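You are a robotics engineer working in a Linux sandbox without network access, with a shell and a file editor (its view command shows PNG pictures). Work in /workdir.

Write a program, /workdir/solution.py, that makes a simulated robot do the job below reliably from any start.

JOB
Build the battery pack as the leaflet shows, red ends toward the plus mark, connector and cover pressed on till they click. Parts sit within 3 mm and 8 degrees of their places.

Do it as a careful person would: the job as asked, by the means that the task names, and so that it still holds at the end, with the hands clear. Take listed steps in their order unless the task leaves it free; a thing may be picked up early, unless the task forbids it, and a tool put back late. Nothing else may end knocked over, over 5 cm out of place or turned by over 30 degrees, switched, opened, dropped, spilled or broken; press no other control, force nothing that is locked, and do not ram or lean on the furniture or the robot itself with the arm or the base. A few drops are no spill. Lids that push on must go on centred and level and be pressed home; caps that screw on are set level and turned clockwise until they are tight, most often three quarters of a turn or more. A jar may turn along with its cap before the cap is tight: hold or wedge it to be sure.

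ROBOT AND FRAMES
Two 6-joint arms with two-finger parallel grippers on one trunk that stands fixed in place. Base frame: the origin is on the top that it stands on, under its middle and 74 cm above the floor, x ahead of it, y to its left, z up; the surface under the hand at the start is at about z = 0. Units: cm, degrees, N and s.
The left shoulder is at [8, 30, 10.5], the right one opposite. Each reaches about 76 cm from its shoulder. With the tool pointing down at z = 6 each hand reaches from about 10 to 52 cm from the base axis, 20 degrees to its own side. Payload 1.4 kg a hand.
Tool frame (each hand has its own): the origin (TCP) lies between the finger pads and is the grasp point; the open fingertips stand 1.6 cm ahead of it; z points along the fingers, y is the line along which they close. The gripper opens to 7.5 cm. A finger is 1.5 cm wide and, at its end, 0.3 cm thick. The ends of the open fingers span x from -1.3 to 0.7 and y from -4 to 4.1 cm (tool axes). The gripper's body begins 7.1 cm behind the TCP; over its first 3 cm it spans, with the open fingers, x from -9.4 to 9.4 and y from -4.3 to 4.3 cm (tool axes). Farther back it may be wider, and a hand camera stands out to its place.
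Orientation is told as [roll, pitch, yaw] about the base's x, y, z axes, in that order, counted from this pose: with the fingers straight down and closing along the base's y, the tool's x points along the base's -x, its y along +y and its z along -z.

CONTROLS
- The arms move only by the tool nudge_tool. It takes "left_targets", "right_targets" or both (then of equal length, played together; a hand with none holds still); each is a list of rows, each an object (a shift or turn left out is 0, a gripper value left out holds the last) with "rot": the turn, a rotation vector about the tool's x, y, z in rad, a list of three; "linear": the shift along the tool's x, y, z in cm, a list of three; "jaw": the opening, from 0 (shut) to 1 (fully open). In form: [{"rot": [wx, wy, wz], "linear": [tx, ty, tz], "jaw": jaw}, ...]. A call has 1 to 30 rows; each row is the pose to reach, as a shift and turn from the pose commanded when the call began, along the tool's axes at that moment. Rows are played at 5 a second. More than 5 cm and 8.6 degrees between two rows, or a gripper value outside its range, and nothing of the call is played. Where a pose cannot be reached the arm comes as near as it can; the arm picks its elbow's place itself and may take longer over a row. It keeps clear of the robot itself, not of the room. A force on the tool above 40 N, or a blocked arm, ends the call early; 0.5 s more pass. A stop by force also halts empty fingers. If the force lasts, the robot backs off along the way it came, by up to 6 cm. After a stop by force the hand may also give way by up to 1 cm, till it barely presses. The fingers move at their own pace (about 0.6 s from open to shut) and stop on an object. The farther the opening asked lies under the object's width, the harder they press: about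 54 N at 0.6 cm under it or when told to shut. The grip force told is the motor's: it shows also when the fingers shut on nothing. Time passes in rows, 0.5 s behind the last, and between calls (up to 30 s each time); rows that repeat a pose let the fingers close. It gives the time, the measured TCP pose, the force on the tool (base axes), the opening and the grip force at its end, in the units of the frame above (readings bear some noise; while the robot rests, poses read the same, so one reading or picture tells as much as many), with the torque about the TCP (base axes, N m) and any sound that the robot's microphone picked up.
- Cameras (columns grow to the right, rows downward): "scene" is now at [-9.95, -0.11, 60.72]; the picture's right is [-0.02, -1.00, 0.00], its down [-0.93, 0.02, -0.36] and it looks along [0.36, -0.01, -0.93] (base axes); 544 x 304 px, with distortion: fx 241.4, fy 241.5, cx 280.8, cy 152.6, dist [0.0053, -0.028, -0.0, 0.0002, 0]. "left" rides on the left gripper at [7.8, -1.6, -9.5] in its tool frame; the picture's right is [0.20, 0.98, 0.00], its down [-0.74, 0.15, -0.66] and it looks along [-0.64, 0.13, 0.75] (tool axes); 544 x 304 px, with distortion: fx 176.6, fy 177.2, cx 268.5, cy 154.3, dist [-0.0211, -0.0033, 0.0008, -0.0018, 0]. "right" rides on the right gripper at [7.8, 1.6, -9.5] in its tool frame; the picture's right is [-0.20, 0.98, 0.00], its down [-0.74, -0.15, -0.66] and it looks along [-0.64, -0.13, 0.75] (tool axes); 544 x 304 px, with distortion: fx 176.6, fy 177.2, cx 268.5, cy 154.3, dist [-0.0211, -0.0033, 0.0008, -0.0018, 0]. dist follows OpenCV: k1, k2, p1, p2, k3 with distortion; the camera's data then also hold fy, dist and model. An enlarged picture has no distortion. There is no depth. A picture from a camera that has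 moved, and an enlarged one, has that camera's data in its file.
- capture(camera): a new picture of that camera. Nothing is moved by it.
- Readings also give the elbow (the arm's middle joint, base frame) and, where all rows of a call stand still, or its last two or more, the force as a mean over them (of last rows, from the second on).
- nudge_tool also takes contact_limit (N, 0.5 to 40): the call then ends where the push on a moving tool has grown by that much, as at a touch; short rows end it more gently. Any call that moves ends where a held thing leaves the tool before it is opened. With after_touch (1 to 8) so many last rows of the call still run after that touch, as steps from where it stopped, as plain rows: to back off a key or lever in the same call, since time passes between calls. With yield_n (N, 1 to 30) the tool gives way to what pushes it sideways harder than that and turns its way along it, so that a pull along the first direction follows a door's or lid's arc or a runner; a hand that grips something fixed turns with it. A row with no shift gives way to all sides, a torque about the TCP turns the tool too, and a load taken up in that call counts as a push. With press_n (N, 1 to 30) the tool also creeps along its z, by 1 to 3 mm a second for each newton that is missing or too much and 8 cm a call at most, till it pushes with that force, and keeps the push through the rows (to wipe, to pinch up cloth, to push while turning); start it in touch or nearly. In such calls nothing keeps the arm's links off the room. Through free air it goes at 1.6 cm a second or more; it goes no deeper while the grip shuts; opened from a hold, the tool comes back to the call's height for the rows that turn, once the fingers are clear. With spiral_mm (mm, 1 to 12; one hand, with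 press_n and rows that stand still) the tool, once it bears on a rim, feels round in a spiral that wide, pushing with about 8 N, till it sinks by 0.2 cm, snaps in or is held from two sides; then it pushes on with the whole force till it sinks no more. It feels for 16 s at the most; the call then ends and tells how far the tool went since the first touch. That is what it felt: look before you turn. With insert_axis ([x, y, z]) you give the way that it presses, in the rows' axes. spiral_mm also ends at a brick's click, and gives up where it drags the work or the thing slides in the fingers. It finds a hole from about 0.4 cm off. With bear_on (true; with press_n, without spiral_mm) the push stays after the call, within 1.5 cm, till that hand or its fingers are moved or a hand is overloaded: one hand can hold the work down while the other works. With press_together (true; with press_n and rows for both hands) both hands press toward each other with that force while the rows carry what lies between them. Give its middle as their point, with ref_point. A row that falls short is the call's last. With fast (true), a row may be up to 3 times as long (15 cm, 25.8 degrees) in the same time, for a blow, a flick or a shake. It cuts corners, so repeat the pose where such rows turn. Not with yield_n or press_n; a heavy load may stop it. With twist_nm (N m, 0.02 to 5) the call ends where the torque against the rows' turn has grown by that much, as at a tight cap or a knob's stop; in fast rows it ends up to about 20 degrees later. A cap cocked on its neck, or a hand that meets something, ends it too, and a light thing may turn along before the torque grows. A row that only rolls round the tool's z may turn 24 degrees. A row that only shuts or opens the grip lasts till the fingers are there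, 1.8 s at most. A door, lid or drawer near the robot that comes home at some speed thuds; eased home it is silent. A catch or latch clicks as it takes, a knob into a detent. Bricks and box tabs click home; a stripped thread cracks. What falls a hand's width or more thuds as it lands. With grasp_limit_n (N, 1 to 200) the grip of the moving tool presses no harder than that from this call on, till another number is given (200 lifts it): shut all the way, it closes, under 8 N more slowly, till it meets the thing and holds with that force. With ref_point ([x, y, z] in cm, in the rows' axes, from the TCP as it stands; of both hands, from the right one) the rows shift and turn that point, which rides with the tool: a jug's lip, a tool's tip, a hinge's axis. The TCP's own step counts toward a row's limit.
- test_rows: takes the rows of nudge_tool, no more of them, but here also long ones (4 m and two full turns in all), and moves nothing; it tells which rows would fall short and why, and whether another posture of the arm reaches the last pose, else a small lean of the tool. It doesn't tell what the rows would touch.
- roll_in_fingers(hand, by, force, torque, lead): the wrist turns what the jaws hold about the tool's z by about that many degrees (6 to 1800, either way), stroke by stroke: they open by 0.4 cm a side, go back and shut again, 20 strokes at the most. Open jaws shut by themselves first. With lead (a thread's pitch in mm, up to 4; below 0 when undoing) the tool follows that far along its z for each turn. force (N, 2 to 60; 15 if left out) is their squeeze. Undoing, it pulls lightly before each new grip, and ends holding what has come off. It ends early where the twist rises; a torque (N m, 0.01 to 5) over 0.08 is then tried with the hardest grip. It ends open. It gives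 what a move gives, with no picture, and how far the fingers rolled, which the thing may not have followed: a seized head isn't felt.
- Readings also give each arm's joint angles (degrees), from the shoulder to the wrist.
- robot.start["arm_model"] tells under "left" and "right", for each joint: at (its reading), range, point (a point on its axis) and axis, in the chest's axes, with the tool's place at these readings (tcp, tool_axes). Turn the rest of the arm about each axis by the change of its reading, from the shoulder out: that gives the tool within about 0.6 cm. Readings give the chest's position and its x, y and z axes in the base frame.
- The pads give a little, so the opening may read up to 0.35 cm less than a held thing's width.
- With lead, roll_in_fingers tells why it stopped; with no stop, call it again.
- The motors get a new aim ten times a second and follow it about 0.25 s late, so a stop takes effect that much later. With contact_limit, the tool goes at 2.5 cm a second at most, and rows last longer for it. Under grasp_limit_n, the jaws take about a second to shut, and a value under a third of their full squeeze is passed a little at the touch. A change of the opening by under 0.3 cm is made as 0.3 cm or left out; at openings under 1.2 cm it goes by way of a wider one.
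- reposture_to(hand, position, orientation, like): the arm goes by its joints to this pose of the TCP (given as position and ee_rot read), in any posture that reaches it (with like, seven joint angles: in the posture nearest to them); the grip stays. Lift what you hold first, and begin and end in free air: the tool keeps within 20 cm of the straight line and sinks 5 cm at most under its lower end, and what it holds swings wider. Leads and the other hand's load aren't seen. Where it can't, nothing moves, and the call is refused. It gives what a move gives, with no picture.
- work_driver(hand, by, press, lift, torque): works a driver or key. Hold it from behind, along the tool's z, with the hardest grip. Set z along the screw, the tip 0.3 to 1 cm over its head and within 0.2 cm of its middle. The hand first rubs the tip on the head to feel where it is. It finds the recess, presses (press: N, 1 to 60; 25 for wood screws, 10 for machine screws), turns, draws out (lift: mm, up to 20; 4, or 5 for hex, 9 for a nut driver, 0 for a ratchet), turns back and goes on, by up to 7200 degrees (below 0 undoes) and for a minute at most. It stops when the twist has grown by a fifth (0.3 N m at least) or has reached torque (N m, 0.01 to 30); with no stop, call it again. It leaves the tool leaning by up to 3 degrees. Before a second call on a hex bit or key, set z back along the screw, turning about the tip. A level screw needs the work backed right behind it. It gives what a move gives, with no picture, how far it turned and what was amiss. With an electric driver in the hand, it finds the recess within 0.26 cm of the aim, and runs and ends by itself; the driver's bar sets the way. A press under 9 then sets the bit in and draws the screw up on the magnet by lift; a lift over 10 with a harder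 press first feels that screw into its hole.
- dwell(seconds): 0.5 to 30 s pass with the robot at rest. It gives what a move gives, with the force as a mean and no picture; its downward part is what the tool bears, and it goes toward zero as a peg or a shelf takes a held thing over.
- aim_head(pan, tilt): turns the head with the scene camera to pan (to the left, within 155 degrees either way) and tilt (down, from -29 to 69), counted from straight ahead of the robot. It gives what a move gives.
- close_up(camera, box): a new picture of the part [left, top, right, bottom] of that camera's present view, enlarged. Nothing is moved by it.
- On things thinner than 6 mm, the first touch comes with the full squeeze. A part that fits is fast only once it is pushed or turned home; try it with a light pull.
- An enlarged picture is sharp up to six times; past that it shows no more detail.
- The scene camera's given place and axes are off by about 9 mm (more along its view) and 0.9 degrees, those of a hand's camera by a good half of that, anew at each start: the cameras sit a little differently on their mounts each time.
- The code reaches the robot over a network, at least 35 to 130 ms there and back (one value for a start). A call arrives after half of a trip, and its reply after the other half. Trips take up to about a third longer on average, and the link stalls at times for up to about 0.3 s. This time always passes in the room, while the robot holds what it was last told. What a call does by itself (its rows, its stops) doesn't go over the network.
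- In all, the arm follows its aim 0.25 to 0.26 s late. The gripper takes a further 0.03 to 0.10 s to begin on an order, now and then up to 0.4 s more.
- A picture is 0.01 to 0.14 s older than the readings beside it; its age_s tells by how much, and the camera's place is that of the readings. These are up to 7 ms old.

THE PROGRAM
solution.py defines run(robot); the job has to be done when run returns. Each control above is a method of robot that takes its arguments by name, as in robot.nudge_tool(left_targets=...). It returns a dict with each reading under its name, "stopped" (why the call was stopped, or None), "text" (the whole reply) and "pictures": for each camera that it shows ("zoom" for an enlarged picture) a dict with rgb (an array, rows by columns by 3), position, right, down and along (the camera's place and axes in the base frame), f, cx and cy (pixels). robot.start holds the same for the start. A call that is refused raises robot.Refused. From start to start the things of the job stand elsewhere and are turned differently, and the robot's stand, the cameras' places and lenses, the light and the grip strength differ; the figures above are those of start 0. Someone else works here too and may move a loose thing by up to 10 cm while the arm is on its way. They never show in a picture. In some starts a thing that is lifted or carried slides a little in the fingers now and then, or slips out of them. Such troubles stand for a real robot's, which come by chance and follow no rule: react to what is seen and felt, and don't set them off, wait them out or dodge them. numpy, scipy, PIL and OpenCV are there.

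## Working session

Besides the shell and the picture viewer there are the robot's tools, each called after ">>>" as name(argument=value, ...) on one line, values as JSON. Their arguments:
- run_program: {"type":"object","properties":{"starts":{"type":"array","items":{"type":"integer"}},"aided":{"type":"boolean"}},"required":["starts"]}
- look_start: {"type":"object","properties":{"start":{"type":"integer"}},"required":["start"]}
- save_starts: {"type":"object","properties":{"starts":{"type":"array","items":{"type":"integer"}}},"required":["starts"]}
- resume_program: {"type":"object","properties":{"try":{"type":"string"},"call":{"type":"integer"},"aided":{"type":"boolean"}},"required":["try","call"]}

Start 0 reads:
clock: 0.0
left_position: [39.76, 29.65, 10.99]
left_ee_rot: [-0.2, 1.3, -0.1]
left_wrist_force: [0.1, -0.4, -0.5]
left_wrist_torque: [0.01, -0.02, -0.01]
left_finger_gap: 7.5
left_grasp_force: 0.0
left_joint angles: [0.4, 25.8, 0.0, 76.5, 79.0, 89.7, 0.3]
left_elbow: [19.5, 29.89, 34.3]
right_position: [39.74, -29.64, 11.84]
right_ee_rot: [0.3, 2.0, 0.0]
right_wrist_force: [-0.8, 0.4, -0.1]
right_wrist_torque: [-0.02, -0.03, -0.01]
right_finger_gap: 7.5
right_grasp_force: 0.0
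right_joint angles: [0.4, 26.5, 0.0, 73.7, 81.8, 89.7, 0.5]
right_elbow: [19.8, -29.89, 34.1]
chest position: [-0.01, -0.0, 10.51]
chest axes: [[1.0, 0.0, 0.0], [0.0, 1.0, 0.0], [0.0, 0.0, 1.0]]
head pan, tilt: [-1.0, 68.8]
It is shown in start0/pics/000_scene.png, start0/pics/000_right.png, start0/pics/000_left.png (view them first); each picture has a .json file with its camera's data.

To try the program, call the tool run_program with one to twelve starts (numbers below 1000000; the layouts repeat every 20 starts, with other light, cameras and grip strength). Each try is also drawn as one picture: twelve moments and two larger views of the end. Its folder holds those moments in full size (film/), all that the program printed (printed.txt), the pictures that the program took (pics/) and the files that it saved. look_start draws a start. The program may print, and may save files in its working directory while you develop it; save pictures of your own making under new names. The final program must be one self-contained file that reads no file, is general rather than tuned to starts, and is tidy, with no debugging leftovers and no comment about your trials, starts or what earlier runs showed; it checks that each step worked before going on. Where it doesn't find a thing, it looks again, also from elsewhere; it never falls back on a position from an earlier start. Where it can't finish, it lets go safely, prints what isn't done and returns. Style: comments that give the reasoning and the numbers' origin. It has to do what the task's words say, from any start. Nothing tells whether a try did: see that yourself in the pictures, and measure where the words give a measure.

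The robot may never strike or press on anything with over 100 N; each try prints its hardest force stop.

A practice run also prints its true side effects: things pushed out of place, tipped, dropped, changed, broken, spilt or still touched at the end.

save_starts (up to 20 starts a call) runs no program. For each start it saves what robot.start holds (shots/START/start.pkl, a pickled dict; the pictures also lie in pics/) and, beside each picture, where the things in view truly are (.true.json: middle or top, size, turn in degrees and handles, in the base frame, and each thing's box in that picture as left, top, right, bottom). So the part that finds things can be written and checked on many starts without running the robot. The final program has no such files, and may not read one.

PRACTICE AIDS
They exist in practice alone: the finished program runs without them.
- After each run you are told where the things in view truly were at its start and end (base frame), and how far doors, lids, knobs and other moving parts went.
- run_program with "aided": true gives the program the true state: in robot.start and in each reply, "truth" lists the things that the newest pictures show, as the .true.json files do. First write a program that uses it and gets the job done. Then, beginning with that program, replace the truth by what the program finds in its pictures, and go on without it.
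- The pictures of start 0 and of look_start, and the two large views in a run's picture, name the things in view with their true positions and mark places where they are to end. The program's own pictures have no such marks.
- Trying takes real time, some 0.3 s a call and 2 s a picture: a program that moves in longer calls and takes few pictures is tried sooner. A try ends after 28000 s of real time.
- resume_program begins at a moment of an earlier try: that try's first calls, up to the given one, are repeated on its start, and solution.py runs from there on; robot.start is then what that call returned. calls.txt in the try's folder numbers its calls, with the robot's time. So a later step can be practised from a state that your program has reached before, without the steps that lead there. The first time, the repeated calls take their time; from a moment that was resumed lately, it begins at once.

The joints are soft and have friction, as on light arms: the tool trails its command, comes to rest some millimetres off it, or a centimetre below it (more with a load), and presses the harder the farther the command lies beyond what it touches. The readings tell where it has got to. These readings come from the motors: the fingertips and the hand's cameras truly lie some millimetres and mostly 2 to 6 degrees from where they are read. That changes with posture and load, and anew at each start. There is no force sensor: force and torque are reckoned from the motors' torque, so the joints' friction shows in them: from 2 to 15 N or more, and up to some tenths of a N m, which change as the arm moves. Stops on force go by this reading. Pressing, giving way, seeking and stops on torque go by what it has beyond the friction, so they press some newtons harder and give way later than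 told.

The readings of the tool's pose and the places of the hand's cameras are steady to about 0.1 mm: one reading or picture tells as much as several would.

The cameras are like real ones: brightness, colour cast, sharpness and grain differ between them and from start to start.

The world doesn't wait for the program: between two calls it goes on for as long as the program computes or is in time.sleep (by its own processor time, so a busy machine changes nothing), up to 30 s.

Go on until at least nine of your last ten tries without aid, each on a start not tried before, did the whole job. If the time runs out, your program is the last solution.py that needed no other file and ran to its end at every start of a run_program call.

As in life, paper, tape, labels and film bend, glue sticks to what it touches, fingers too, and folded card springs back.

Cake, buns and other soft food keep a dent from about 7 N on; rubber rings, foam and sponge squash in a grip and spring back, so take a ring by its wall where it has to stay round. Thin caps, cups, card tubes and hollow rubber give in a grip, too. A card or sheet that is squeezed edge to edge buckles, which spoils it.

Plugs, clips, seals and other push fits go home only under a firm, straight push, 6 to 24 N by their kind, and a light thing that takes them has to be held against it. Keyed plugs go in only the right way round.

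```bash
cd /workdir; ls -laR . | head -50; cat start0/pics/*.json; nproc; free -g; python3 -c "import cv2, scipy, numpy; print(cv2.__version__, scipy.__version__, numpy.__version__)"
```

```text
.:
total 16
drwxr-xr-x  4 agent agent 4096 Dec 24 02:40 .
drwxr-xr-x 22 root  root  4096 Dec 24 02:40 ..
drwxr-xr-x  2 agent agent 4096 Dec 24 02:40 pics
drwxr-xr-x  3 agent agent 4096 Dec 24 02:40 start0

./pics:
total 8
drwxr-xr-x 2 agent agent 4096 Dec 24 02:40 .
drwxr-xr-x 4 agent agent 4096 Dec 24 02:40 ..

./start0:
total 12
drwxr-xr-x 3 agent agent 4096 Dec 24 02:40 .
drwxr-xr-x 4 agent agent 4096 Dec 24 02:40 ..
drwxr-xr-x 2 agent agent 4096 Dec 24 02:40 pics

./start0/pics:
total 732
drwxr-xr-x 2 agent agent   4096 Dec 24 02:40 .
drwxr-xr-x 3 agent agent   4096 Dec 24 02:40 ..
-rw-r--r-- 1 agent agent    274 Jan  1  1970 000_left.json
-rw-r--r-- 1 agent agent 234430 Jan  1  1970 000_left.png
-rw-r--r-- 1 agent agent    276 Jan  1  1970 000_right.json
-rw-r--r-- 1 agent agent 210186 Jan  1  1970 000_right.png
-rw-r--r-- 1 agent agent    269 Jan  1  1970 000_scene.json
-rw-r--r-- 1 agent agent 275987 Jan  1  1970 000_scene.png
{"position": [32.29, 28.1, 20.65], "right": [-0.2016, 0.9795, 0.0002], "down": [0.7545, 0.1551, 0.6377], "along": [0.6245, 0.1287, -0.7703], "f": 176.6, "cx": 268.5, "cy": 154.3, "fy": 177.2, "dist": [-0.0211, -0.0033, 0.0008, -0.0018, 0], "model": "radial", "age_s": 0.036}{"position": [32.32, -27.97, 21.52], "right": [0.203, 0.9792, -0.0034], "down": [0.7621, -0.1558, 0.6284], "along": [0.6147, -0.1301, -0.7779], "f": 176.6, "cx": 268.5, "cy": 154.3, "fy": 177.2, "dist": [-0.0211, -0.0033, 0.0008, -0.0018, 0], "model": "radial", "age_s": 0.05}{"position": [-9.95, -0.11, 60.72], "right": [-0.018, -0.9998, 0.0], "down": [-0.9319, 0.0168, -0.3624], "along":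 [0.3623, -0.0065, -0.932], "f": 241.4, "cx": 280.8, "cy": 152.6, "fy": 241.5, "dist": [0.0053, -0.028, -0.0, 0.0002, 0], "model": "radial", "age_s": 0.028}2
               total        used        free      shared  buff/cache   available
Mem:               3           0           3           0           0           3
Swap:              0           0           0
4.12.0 1.16.1 2.3.5
```

View /workdir/start0/pics/000_scene.png

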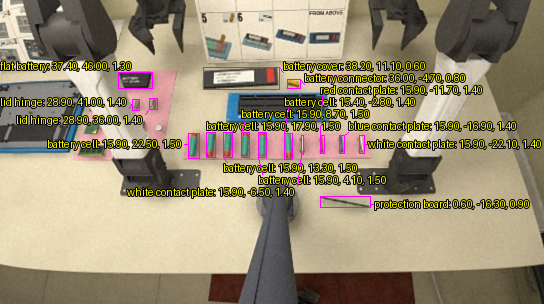

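View /workdir/start0/pics/000_right.png

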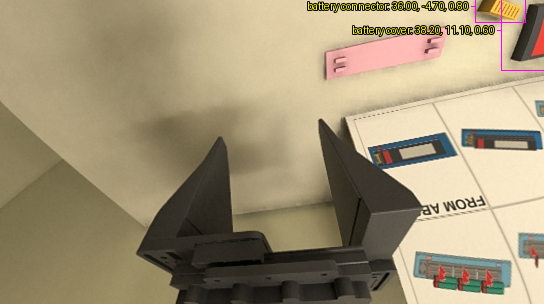

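View /workdir/start0/pics/000_left.png

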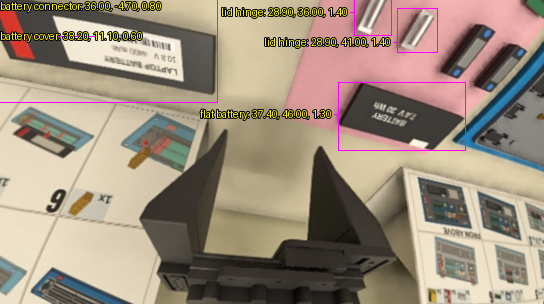

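>>> save_starts(starts=[0,1,2,3,4,5,6,7,8,9,10,11,12,13,14,15,16,17,18,19])

```text
shots/0: start.pkl, pics/000_scene.true.json, pics/000_right.true.json, pics/000_left.true.json
shots/1: start.pkl, pics/000_scene.true.json, pics/000_right.true.json, pics/000_left.true.json
shots/2: start.pkl, pics/000_scene.true.json, pics/000_right.true.json, pics/000_left.true.json
shots/3: start.pkl, pics/000_scene.true.json, pics/000_right.true.json, pics/000_left.true.json
shots/4: start.pkl, pics/000_scene.true.json, pics/000_right.true.json, pics/000_left.true.json
shots/5: start.pkl, pics/000_scene.true.json, pics/000_right.true.json, pics/000_left.true.json
shots/6: start.pkl, pics/000_scene.true.json, pics/000_right.true.json, pics/000_left.true.json
shots/7: start.pkl, pics/000_scene.true.json, pics/000_right.true.json, pics/000_left.true.json
shots/8: start.pkl, pics/000_scene.true.json, pics/000_right.true.json, pics/000_left.true.json
shots/9: start.pkl, pics/000_scene.true.json, pics/000_right.true.json, pics/000_left.true.json
shots/10: start.pkl, pics/000_scene.true.json, pics/000_right.true.json, pics/000_left.true.json
shots/11: start.pkl, pics/000_scene.true.json, pics/000_right.true.json, pics/000_left.true.json
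shots/12: start.pkl, pics/000_scene.true.json, pics/000_right.true.json, pics/000_left.true.json
shots/13: start.pkl, pics/000_scene.true.json, pics/000_right.true.json, pics/000_left.true.json
shots/14: start.pkl, pics/000_scene.true.json, pics/000_right.true.json, pics/000_left.true.json
shots/15: start.pkl, pics/000_scene.true.json, pics/000_right.true.json, pics/000_left.true.json
shots/16: start.pkl, pics/000_scene.true.json, pics/000_right.true.json, pics/000_left.true.json
shots/17: start.pkl, pics/000_scene.true.json, pics/000_right.true.json, pics/000_left.true.json
shots/18: start.pkl, pics/000_scene.true.json, pics/000_right.true.json, pics/000_left.true.json
shots/19: start.pkl, pics/000_scene.true.json, pics/000_right.true.json, pics/000_left.true.json
```

>>> look_start(start=1)

```text
clock: 0.0
left_position: [39.59, 29.68, 10.97]
left_ee_rot: [-0.3, 1.6, 0.0]
left_wrist_force: [0.4, -0.2, -0.3]
left_wrist_torque: [-0.01, 0.01, 0.01]
left_finger_gap: 7.49
left_grasp_force: 0.0
left_joint angles: [0.4, 25.8, 0.0, 76.7, 79.2, 89.7, 0.4]
left_elbow: [19.51, 29.91, 34.31]
right_position: [39.76, -29.69, 11.79]
right_ee_rot: [0.1, 2.0, -0.1]
right_wrist_force: [0.1, 0.3, 0.6]
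right_wrist_torque: [0.01, -0.02, -0.03]
right_finger_gap: 7.49
right_grasp_force: 0.0
right_joint angles: [0.4, 26.6, 0.0, 73.7, 81.7, 89.9, 0.5]
right_elbow: [19.79, -29.89, 34.11]
chest position: [0.02, 0.01, 10.52]
chest axes: [[1.0, 0.0, 0.0], [0.0, 1.0, 0.0], [0.0, 0.0, 1.0]]
head pan, tilt: [-8.5, 61.1]
pictures: runs/002_start1/pics/000_scene.png, runs/002_start1/pics/000_right.png, runs/002_start1/pics/000_left.png
```

```bash
cd /workdir; cat shots/0/pics/000_scene.true.json; echo; python3 -c "
import pickle
s=pickle.load(open('shots/0/start.pkl','rb'))
for k,v in s.items():
    if k=='pictures':
        for c,p in v.items(): print(c,{a:(b if a!='rgb' else b.shape) for a,b in p.items()})
    else: print(k,v)
"
python3 -c "
from PIL import Image
im=Image.open('shots/0/pics/000_scene.png'); im.resize((1632,912),Image.LANCZOS).save('/tmp/s0.png')
"
```

```text
{"time_s": 0.0, "things": [{"name": "battery cell", "centre": [15.9, 22.5, 1.5], "size": [1.8, 1.8, 6.5], "yaw": 90.0, "tilt": 90, "foot_top_z": [0.5, 2.4], "box": [188, 133, 199, 158]}, {"name": "battery cell", "centre": [15.9, 17.9, 1.5], "size": [1.8, 1.8, 6.5], "yaw": 90.0, "tilt": 90, "foot_top_z": [0.5, 2.4], "box": [206, 132, 215, 157]}, {"name": "battery cell", "centre": [15.9, 13.3, 1.5], "size": [1.8, 1.8, 6.5], "yaw": 90.0, "tilt": 90, "foot_top_z": [0.5, 2.4], "box": [223, 132, 232, 157]}, {"name": "battery cell", "centre": [15.9, 8.7, 1.5], "size": [1.8, 1.8, 6.5], "yaw": 90.0, "tilt": 90, "foot_top_z": [0.5, 2.4], "box": [241, 132, 249, 157]}, {"name": "battery cell", "centre": [15.9, 4.1, 1.5], "size": [1.8, 1.8, 6.5], "yaw": 90.0, "tilt": 90, "foot_top_z": [0.5, 2.4], "box": [258, 132, 266, 157]}, {"name": "battery cell", "centre": [15.4, -2.8, 1.4], "size": [1.8, 1.8, 6.5], "yaw": 92.0, "tilt":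 90, "foot_top_z": [0.5, 2.3], "box": [284, 133, 292, 159]}, {"name": "blue contact plate", "centre": [15.9, -16.9, 1.4], "size": [0.4, 4.5, 1.8], "yaw": -90.0, "tilt": 0, "foot_top_z": [0.5, 2.4], "box": [339, 135, 344, 153]}, {"name": "white contact plate", "centre": [15.9, -6.5, 1.4], "size": [0.4, 4.5, 1.8], "yaw": -90.0, "tilt": 0, "foot_top_z": [0.5, 2.4], "box": [301, 135, 303, 154]}, {"name": "white contact plate", "centre": [15.9, -22.1, 1.4], "size": [0.4, 4.5, 1.8], "yaw": -90.0, "tilt": 0, "foot_top_z": [0.5, 2.4], "box": [359, 135, 364, 153]}, {"name": "red contact plate", "centre": [15.9, -11.7, 1.4], "size": [0.4, 4.5, 1.8], "yaw": -90.0, "tilt": 0, "foot_top_z": [0.5, 2.4], "box": [320, 135, 324, 153]}, {"name": "protection board", "centre": [0.6, -16.3, 0.9], "size": [12.0, 0.5, 1.8], "yaw": 78.0, "tilt": 0, "foot_top_z": [0.0, 1.9], "box": [320, 196, 370, 207]}, {"name": "battery connector", "centre": [36.0, -4.7, 0.8], "size": [1.2, 3.6, 1.6], "yaw": -18.0, "tilt": 0, "foot_top_z": [0.0, 1.6], "box": [287, 79, 300, 88]}, {"name": "battery cover", "centre": [38.2, 11.1, 0.6], "size": [22.4, 5.9, 1.2], "yaw": -87.0, "tilt": 0, "foot_top_z": [0.0, 1.3], "box": [203, 67, 279, 89]}, {"name": "lid hinge", "centre": [28.9, 36.0, 1.4], "size": [3.2, 1.4, 1.2], "yaw": 0.0, "tilt": 0, "foot_top_z": [0.8, 2.1], "box": [149, 98, 157, 109]}, {"name": "lid hinge", "centre": [28.9, 41.0, 1.4], "size": [3.2, 1.4, 1.2], "yaw": 0.0, "tilt": 0, "foot_top_z": [0.8, 2.1], "box": [132, 99, 139, 110]}, {"name": "flat battery", "centre": [37.4, 46.0, 1.3], "size": [15.0, 5.4, 0.9], "yaw": -90.0, "tilt": 0, "foot_top_z": [0.8, 1.7], "box": [118, 72, 152, 88]}]}
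stopped None
text clock: 0.0
left_position: [39.76, 29.65, 10.99]
left_ee_rot: [-0.2, 1.3, -0.1]
left_wrist_force: [0.1, -0.4, -0.5]
left_wrist_torque: [0.01, -0.02, -0.01]
left_finger_gap: 7.5
left_grasp_force: 0.0
left_joint angles: [0.4, 25.8, 0.0, 76.5, 79.0, 89.7, 0.3]
left_elbow: [19.5, 29.89, 34.3]
right_position: [39.74, -29.64, 11.84]
right_ee_rot: [0.3, 2.0, 0.0]
right_wrist_force: [-0.8, 0.4, -0.1]
right_wrist_torque: [-0.02, -0.03, -0.01]
right_finger_gap: 7.5
right_grasp_force: 0.0
right_joint angles: [0.4, 26.5, 0.0, 73.7, 81.8, 89.7, 0.5]
right_elbow: [19.8, -29.89, 34.1]
chest position: [-0.01, -0.0, 10.51]
chest axes: [[1.0, 0.0, 0.0], [0.0, 1.0, 0.0], [0.0, 0.0, 1.0]]
head pan, tilt: [-1.0, 68.8]
clock 0.0
left_position [39.76, 29.65, 10.99]
left_ee_rot [-0.2, 1.3, -0.1]
left_wrist_force [0.1, -0.4, -0.5]
left_wrist_torque [0.01, -0.02, -0.01]
left_finger_gap 7.5
left_grasp_force 0.0
left_joint angles [0.4, 25.8, 0.0, 76.5, 79.0, 89.7, 0.3]
left_elbow [19.5, 29.89, 34.3]
right_position [39.74, -29.64, 11.84]
right_ee_rot [0.3, 2.0, 0.0]
right_wrist_force [-0.8, 0.4, -0.1]
right_wrist_torque [-0.02, -0.03, -0.01]
right_finger_gap 7.5
right_grasp_force 0.0
right_joint angles [0.4, 26.5, 0.0, 73.7, 81.8, 89.7, 0.5]
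right_elbow [19.8, -29.89, 34.1]
chest position [-0.01, -0.0, 10.51]
chest axes [[1.0, 0.0, 0.0], [0.0, 1.0, 0.0], [0.0, 0.0, 1.0]]
head pan, tilt [-1.0, 68.8]
scene {'position': array([-9.95, -0.11, 60.72]), 'right': array([-0.018 , -0.9998,  0.    ]), 'down': array([-0.9319,  0.0168, -0.3624]), 'along': array([ 0.3623, -0.0065, -0.932 ]), 'f': 241.4, 'cx': 280.8, 'cy': 152.6, 'fy': 241.5, 'dist': array([ 0.0053, -0.028 , -0.    ,  0.0002,  0.    ]), 'model': 'radial', 'age_s': 0.028, 'rgb': (304, 544, 3)}
right {'position': array([ 32.32, -27.97,  21.52]), 'right': array([ 0.203 ,  0.9792, -0.0034]), 'down': array([ 0.7621, -0.1558,  0.6284]), 'along': array([ 0.6147, -0.1301, -0.7779]), 'f': 176.6, 'cx': 268.5, 'cy': 154.3, 'fy': 177.2, 'dist': array([-0.0211, -0.0033,  0.0008, -0.0018,  0.    ]), 'model': 'radial', 'age_s': 0.05, 'rgb': (304, 544, 3)}
left {'position': array([32.29, 28.1 , 20.65]), 'right': array([-2.016e-01,  9.795e-01,  2.000e-04]), 'down': array([0.7545, 0.1551, 0.6377]), 'along': array([ 0.6245,  0.1287, -0.7703]), 'f': 176.6, 'cx': 268.5, 'cy': 154.3, 'fy': 177.2, 'dist': array([-0.0211, -0.0033,  0.0008, -0.0018,  0.    ]), 'model': 'radial', 'age_s': 0.036, 'rgb': (304, 544, 3)}
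arm_model {'left': {'at': [0.42, 25.81, 0.0, 76.47, 79.04, 89.74, 0.33], 'range': [[-148.0, 173.0], [-88.0, 118.0], [0.0, 0.0], [2.0, 175.0], [-88.0, 88.0], [2.0, 178.0], [-118.0, 118.0]], 'point': [[6.0, 30.0, -4.09], [8.0, 29.98, 0.0], [8.0, 29.98, 0.0], [19.49, 29.9, 23.77], [44.71, 29.71, 24.42], [48.49, 29.69, 16.94], [44.46, 29.7, 13.5]], 'axis': [[0.0, 0.0, -1.0], [0.0074, 1.0, 0.0], [0.0, 0.0, 0.0], [0.0074, 1.0, 0.0], [0.0074, 1.0, 0.0], [0.9997, -0.0074, -0.0229], [0.0229, 0.0043, 0.9997]], 'slides': [False, False, False, False, False, False, False], 'tcp': [39.76, 29.65, 0.5], 'tool_axes': [[-0.9997, 0.0016, 0.0229], [0.0015, 1.0, -0.0044], [-0.0229, -0.0043, -0.9997]]}, 'right': {'at': [0.44, 26.54, 0.0, 73.66, 81.82, 89.71, 0.46], 'range': [[-148.0, 173.0], [-88.0, 118.0], [0.0, 0.0], [2.0, 175.0], [-88.0, 88.0], [2.0, 178.0], [-118.0, 118.0]], 'point': [[6.0, -30.0, -4.09], [8.0, -29.98, 0.0], [8.0, -29.98, 0.0], [19.79, -29.89, 23.62], [44.97, -29.7, 25.19], [48.66, -29.67, 17.66], [44.58, -29.69, 14.27]], 'axis': [[0.0, 0.0, 1.0], [-0.0076, 1.0, 0.0], [0.0, 0.0, 0.0], [-0.0076, 1.0, 0.0], [-0.0076, 1.0, 0.0], [-0.9994, -0.0076, 0.0351], [-0.0351, 0.0048, -0.9994]], 'slides': [False, False, False, False, False, False, False], 'tcp': [39.73, -29.62, 1.33], 'tool_axes': [[-0.9994, 0.0004, 0.0351], [0.0005, 1.0, 0.0048], [-0.0351, 0.0048, -0.9994]]}}
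```

View /tmp/s0.png

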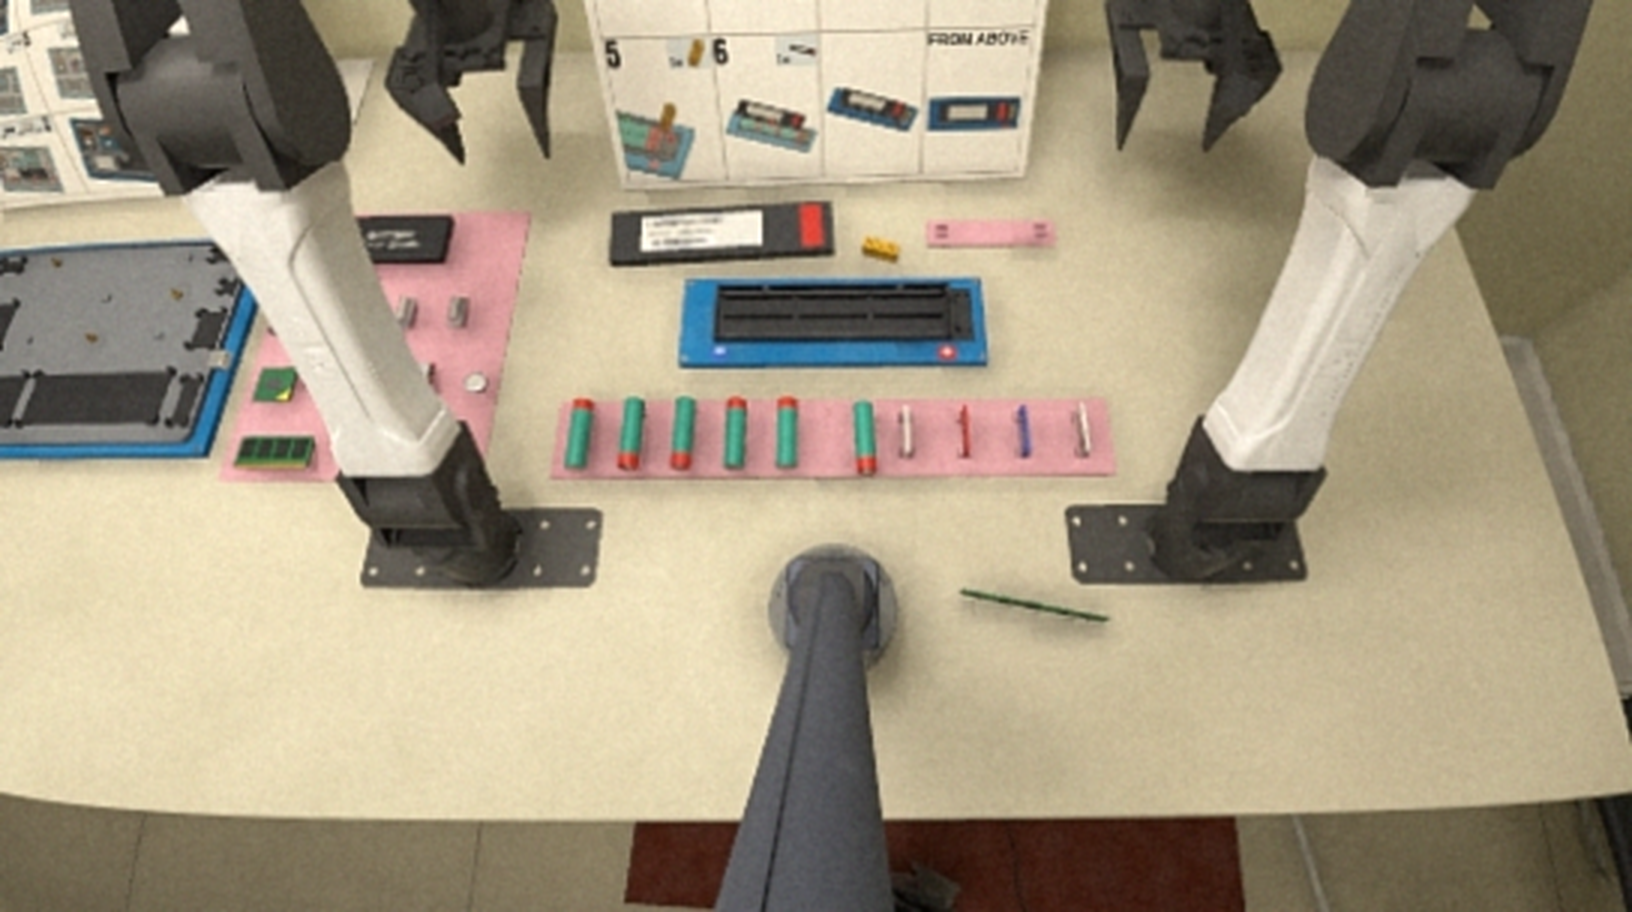

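```bash
cd /workdir; python3 -c "
from PIL import Image, ImageDraw
for g in range(4):
    W=Image.new('RGB',(1632,1368))
    for k in range(6):
        i=g*6+k
        if i>19: break
        im=Image.open(f'shots/{i}/pics/000_scene.png').resize((816,456),Image.LANCZOS)
        ImageDraw.Draw(im).text((5,440),str(i),fill=(255,0,0))
        W.paste(im,((k%2)*816,(k//2)*456))
    W.save(f'/tmp/g{g}.png')
"
python3 -c "
import json,pickle
for i in range(20):
    s=pickle.load(open(f'shots/{i}/start.pkl','rb'))
    print('---',i,s['head pan, tilt'],s['chest position'],s['left_position'],s['right_position'])
    t=json.load(open(f'shots/{i}/pics/000_scene.true.json'))
    for o in t['things']:
        if o['name'] in('lid hinge','flat battery'):continue
        print('  ',o['name'],o['centre'],o['yaw'],o['tilt'], o['size'] if i<1 else '')
" | head -150
```

```text
--- 0 [-1.0, 68.8] [-0.01, -0.0, 10.51] [39.76, 29.65, 10.99] [39.74, -29.64, 11.84]
   battery cell [15.9, 22.5, 1.5] 90.0 90 [1.8, 1.8, 6.5]
   battery cell [15.9, 17.9, 1.5] 90.0 90 [1.8, 1.8, 6.5]
   battery cell [15.9, 13.3, 1.5] 90.0 90 [1.8, 1.8, 6.5]
   battery cell [15.9, 8.7, 1.5] 90.0 90 [1.8, 1.8, 6.5]
   battery cell [15.9, 4.1, 1.5] 90.0 90 [1.8, 1.8, 6.5]
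   battery cell [15.4, -2.8, 1.4] 92.0 90 [1.8, 1.8, 6.5]
   blue contact plate [15.9, -16.9, 1.4] -90.0 0 [0.4, 4.5, 1.8]
   white contact plate [15.9, -6.5, 1.4] -90.0 0 [0.4, 4.5, 1.8]
   white contact plate [15.9, -22.1, 1.4] -90.0 0 [0.4, 4.5, 1.8]
   red contact plate [15.9, -11.7, 1.4] -90.0 0 [0.4, 4.5, 1.8]
   protection board [0.6, -16.3, 0.9] 78.0 0 [12.0, 0.5, 1.8]
   battery connector [36.0, -4.7, 0.8] -18.0 0 [1.2, 3.6, 1.6]
   battery cover [38.2, 11.1, 0.6] -87.0 0 [22.4, 5.9, 1.2]
--- 1 [-8.5, 61.1] [0.02, 0.01, 10.52] [39.59, 29.68, 10.97] [39.76, -29.69, 11.79]
   battery cell [25.9, 22.5, 1.5] 90.0 90 
   battery cell [25.9, 17.9, 1.5] 90.0 90 
   battery cell [25.9, 13.3, 1.5] 90.0 90 
   battery cell [25.9, 8.7, 1.5] 90.0 90 
   battery cell [25.9, 4.1, 1.5] 90.0 90 
   battery cell [25.9, -0.5, 1.5] 90.0 90 
   blue contact plate [25.9, -16.9, 1.4] -90.0 0 
   white contact plate [25.9, -22.1, 1.4] -90.0 0 
   red contact plate [25.9, -11.7, 1.4] -90.0 0 
   protection board [43.1, -19.0, 0.9] -109.0 0 
   battery connector [43.5, 13.5, 0.8] -179.0 0 
   battery cover [50.0, 9.8, 0.6] -92.0 0 
   coin cell [31.4, 33.0, 1.0] -90.0 0 
   port board [31.4, 38.5, 1.3] -90.0 0 
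--- 2 [-6.3, 55.2] [0.02, 0.01, 10.51] [39.67, 29.69, 11.05] [39.65, -29.63, 11.94]
   battery cell [25.9, 27.5, 1.5] 90.0 90 
   battery cell [25.9, 22.9, 1.5] 90.0 90 
   battery cell [25.9, 18.3, 1.5] 90.0 90 
   battery cell [25.9, 13.7, 1.5] 90.0 90 
   battery cell [25.9, 9.1, 1.5] 90.0 90 
   battery cell [26.2, 2.2, 1.4] 90.0 90 
   blue contact plate [25.9, -11.9, 1.4] -90.0 0 
   white contact plate [25.9, -17.1, 1.4] -90.0 0 
   protection board [37.7, -15.1, 0.9] 0.0 0 
   battery connector [51.6, -5.5, 0.8] -139.0 0 
   battery cover [48.5, 14.1, 0.6] -82.0 0 
   coin cell [31.4, 38.0, 1.0] -90.0 0 
   port board [31.4, 43.5, 1.3] -90.0 0 
   radio card [31.4, 50.0, 1.0] -90.0 0 
--- 3 [-10.2, 59.1] [-0.01, -0.0, 10.52] [39.77, 29.67, 11.0] [39.74, -29.67, 11.86]
   battery cell [25.9, 22.5, 1.5] 90.0 90 
   battery cell [25.9, 17.9, 1.5] 90.0 90 
   battery cell [25.9, 13.3, 1.5] 90.0 90 
   battery cell [25.9, 8.7, 1.5] 90.0 90 
   battery cell [25.9, 4.1, 1.5] 90.0 90 
   battery cell [25.9, -0.5, 1.5] 90.0 90 
   blue contact plate [25.9, -16.9, 1.4] -90.0 0 
   white contact plate [25.9, -22.1, 1.4] -90.0 0 
   protection board [36.6, -27.7, 0.9] -44.0 0 
   battery connector [35.3, -18.3, 0.8] 131.0 0 
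   battery cover [47.6, 3.3, 0.6] -91.0 0 
   coin cell [31.4, 33.0, 1.0] -90.0 0 
   port board [31.4, 38.5, 1.3] -90.0 0 
   speaker [38.9, 47.3, 1.4] -90.0 0 
--- 4 [-8.6, 58.2] [0.01, 0.02, 10.51] [39.8, 29.65, 10.98] [39.76, -29.69, 11.84]
   battery cell [25.9, 22.5, 1.5] 90.0 90 
   battery cell [25.9, 17.9, 1.5] 90.0 90 
   battery cell [25.9, 13.3, 1.5] 90.0 90 
   battery cell [25.9, 8.7, 1.5] 90.0 90 
   battery cell [25.9, 4.1, 1.5] 90.0 90 
   battery cell [26.0, -2.7, 1.4] 91.0 90 
   blue contact plate [25.9, -16.9, 1.4] -90.0 0 
   white contact plate [25.9, -6.5, 1.4] -90.0 0 
   white contact plate [25.9, -22.1, 1.4] -90.0 0 
   red contact plate [25.9, -11.7, 1.4] -90.0 0 
   protection board [30.1, -30.4, 0.9] -137.0 0 
   battery connector [43.8, -20.3, 0.8] 152.0 0 
   battery cover [47.7, 15.3, 0.6] -85.0 0 
   coin cell [31.4, 33.0, 1.0] -90.0 0 
--- 5 [4.6, 57.7] [-0.0, -0.02, 10.5] [39.72, 29.66, 11.03] [39.77, -29.67, 11.83]
   battery cell [25.9, 27.5, 1.5] 90.0 90 
   battery cell [25.9, 22.9, 1.5] 90.0 90 
   battery cell [25.9, 18.3, 1.5] 90.0 90 
   battery cell [25.9, 13.7, 1.5] 90.0 90 
   battery cell [25.9, 9.1, 1.5] 90.0 90 
   battery cell [25.5, 4.5, 1.5] 90.0 90 
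   blue contact plate [25.9, -11.9, 1.4] -90.0 0 
   white contact plate [25.9, -1.5, 1.4] -90.0 0 
   white contact plate [25.9, -17.1, 1.4] -90.0 0 
   red contact plate [25.9, -6.7, 1.4] -90.0 0 
   protection board [42.7, -18.4, 0.9] 102.0 0 
   battery connector [35.9, -18.4, 0.8] -87.0 0 
   battery cover [47.6, 18.2, 0.6] -85.0 0 
   coin cell [31.4, 38.0, 1.0] -90.0 0 
   port board [31.4, 43.5, 1.3] -90.0 0 
--- 6 [-4.4, 60.4] [0.0, 0.0, 10.5] [39.68, 29.67, 10.45] [39.85, -29.67, 11.67]
   battery cell [25.9, 27.5, 1.5] 90.0 90 
   battery cell [25.9, 22.9, 1.5] 90.0 90 
   battery cell [25.9, 18.3, 1.5] 90.0 90 
   battery cell [25.9, 13.7, 1.5] 90.0 90 
   battery cell [25.9, 9.1, 1.5] 90.0 90 
   battery cell [25.9, 4.5, 1.5] 90.0 90 
   blue contact plate [25.9, -11.9, 1.4] -90.0 0 
   white contact plate [25.9, -17.1, 1.4] -90.0 0 
   red contact plate [25.9, -6.7, 1.4] -90.0 0 
   protection board [42.8, -21.6, 0.9] -32.0 0 
   battery connector [32.9, -23.0, 0.8] -138.0 0 
   battery cover [47.7, 19.5, 0.6] -81.0 0 
   coin cell [31.4, 38.0, 1.0] -90.0 0 
   port board [31.4, 43.5, 1.3] -90.0 0 
--- 7 [1.0, 53.4] [0.0, 0.01, 10.5] [39.78, 29.67, 12.23] [39.74, -29.65, 12.48]
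   battery cell [25.9, 12.5, 1.5] 90.0 90 
   battery cell [25.9, 7.9, 1.5] 90.0 90 
   battery cell [25.9, 3.3, 1.5] 90.0 90 
   battery cell [25.9, -1.3, 1.5] 90.0 90 
   battery cell [25.9, -5.9, 1.5] 90.0 90 
   battery cell [25.9, -10.5, 1.5] 90.0 90 
   blue contact plate [25.9, -26.9, 1.4] -90.0 0 
   white contact plate [25.9, -16.5, 1.4] -90.0 0 
   white contact plate [25.9, -32.1, 1.4] -90.0 0 
   red contact plate [25.9, -21.7, 1.4] -90.0 0 
   protection board [40.0, -38.7, 0.9] 41.0 0 
   battery connector [17.6, -11.9, 0.8] -51.0 0 
   battery cover [46.9, 5.7, 0.6] -80.0 0 
   speaker [38.9, 37.3, 1.4] -90.0 0 
--- 8 [-6.9, 46.8] [-0.01, -0.01, 10.51] [39.6, 29.68, 10.97] [39.85, -29.66, 11.76]
   battery cell [25.9, 12.5, 1.5] 90.0 90 
   battery cell [25.9, 7.9, 1.5] 90.0 90 
   battery cell [25.9, 3.3, 1.5] 90.0 90 
   battery cell [25.9, -1.3, 1.5] 90.0 90 
   battery cell [25.9, -5.9, 1.5] 90.0 90 
   battery cell [25.9, -10.5, 1.5] 90.0 90 
   blue contact plate [25.9, -26.9, 1.4] -90.0 0 
   white contact plate [25.9, -16.5, 1.4] -90.0 0 
   white contact plate [25.9, -32.1, 1.4] -90.0 0 
   red contact plate [25.9, -21.7, 1.4] -90.0 0 
   protection board [31.6, -39.7, 0.9] 166.0 0 
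   battery connector [51.6, -22.3, 0.8] -7.0 0 
   battery cover [48.0, -5.2, 0.6] 82.0 0 
   speaker [38.9, 37.3, 1.4] -90.0 0 
--- 9 [-5.4, 56.6] [0.02, 0.0, 10.51] [39.82, 29.67, 11.8] [39.8, -29.7, 12.53]
   battery cell [25.9, 22.5, 1.5] 90.0 90 
   battery cell [25.9, 17.9, 1.5] 90.0 90 
   battery cell [25.9, 13.3, 1.5] 90.0 90 
   battery cell [25.9, 8.7, 1.5] 90.0 90 
   battery cell [25.9, 4.1, 1.5] 90.0 90 
   battery cell [26.1, -2.3, 1.4] 95.0 90 
   blue contact plate [25.9, -16.9, 1.4] -90.0 0 
   white contact plate [25.9, -6.5, 1.4] -90.0 0 
   white contact plate [25.9, -22.1, 1.4] -90.0 0 
   red contact plate [25.9, -11.7, 1.4] -90.0 0 
   protection board [31.4, -34.9, 0.9] -164.0 0 
   battery connector [22.3, -29.6, 0.8] 121.0 0 
   battery cover [48.5, 12.8, 0.6] -85.0 0 
   coin cell [31.4, 33.0, 1.0] -90.0 0 Exception ignored on flushing sys.stdout:
BrokenPipeError: [Errno 32] Broken pipe
```

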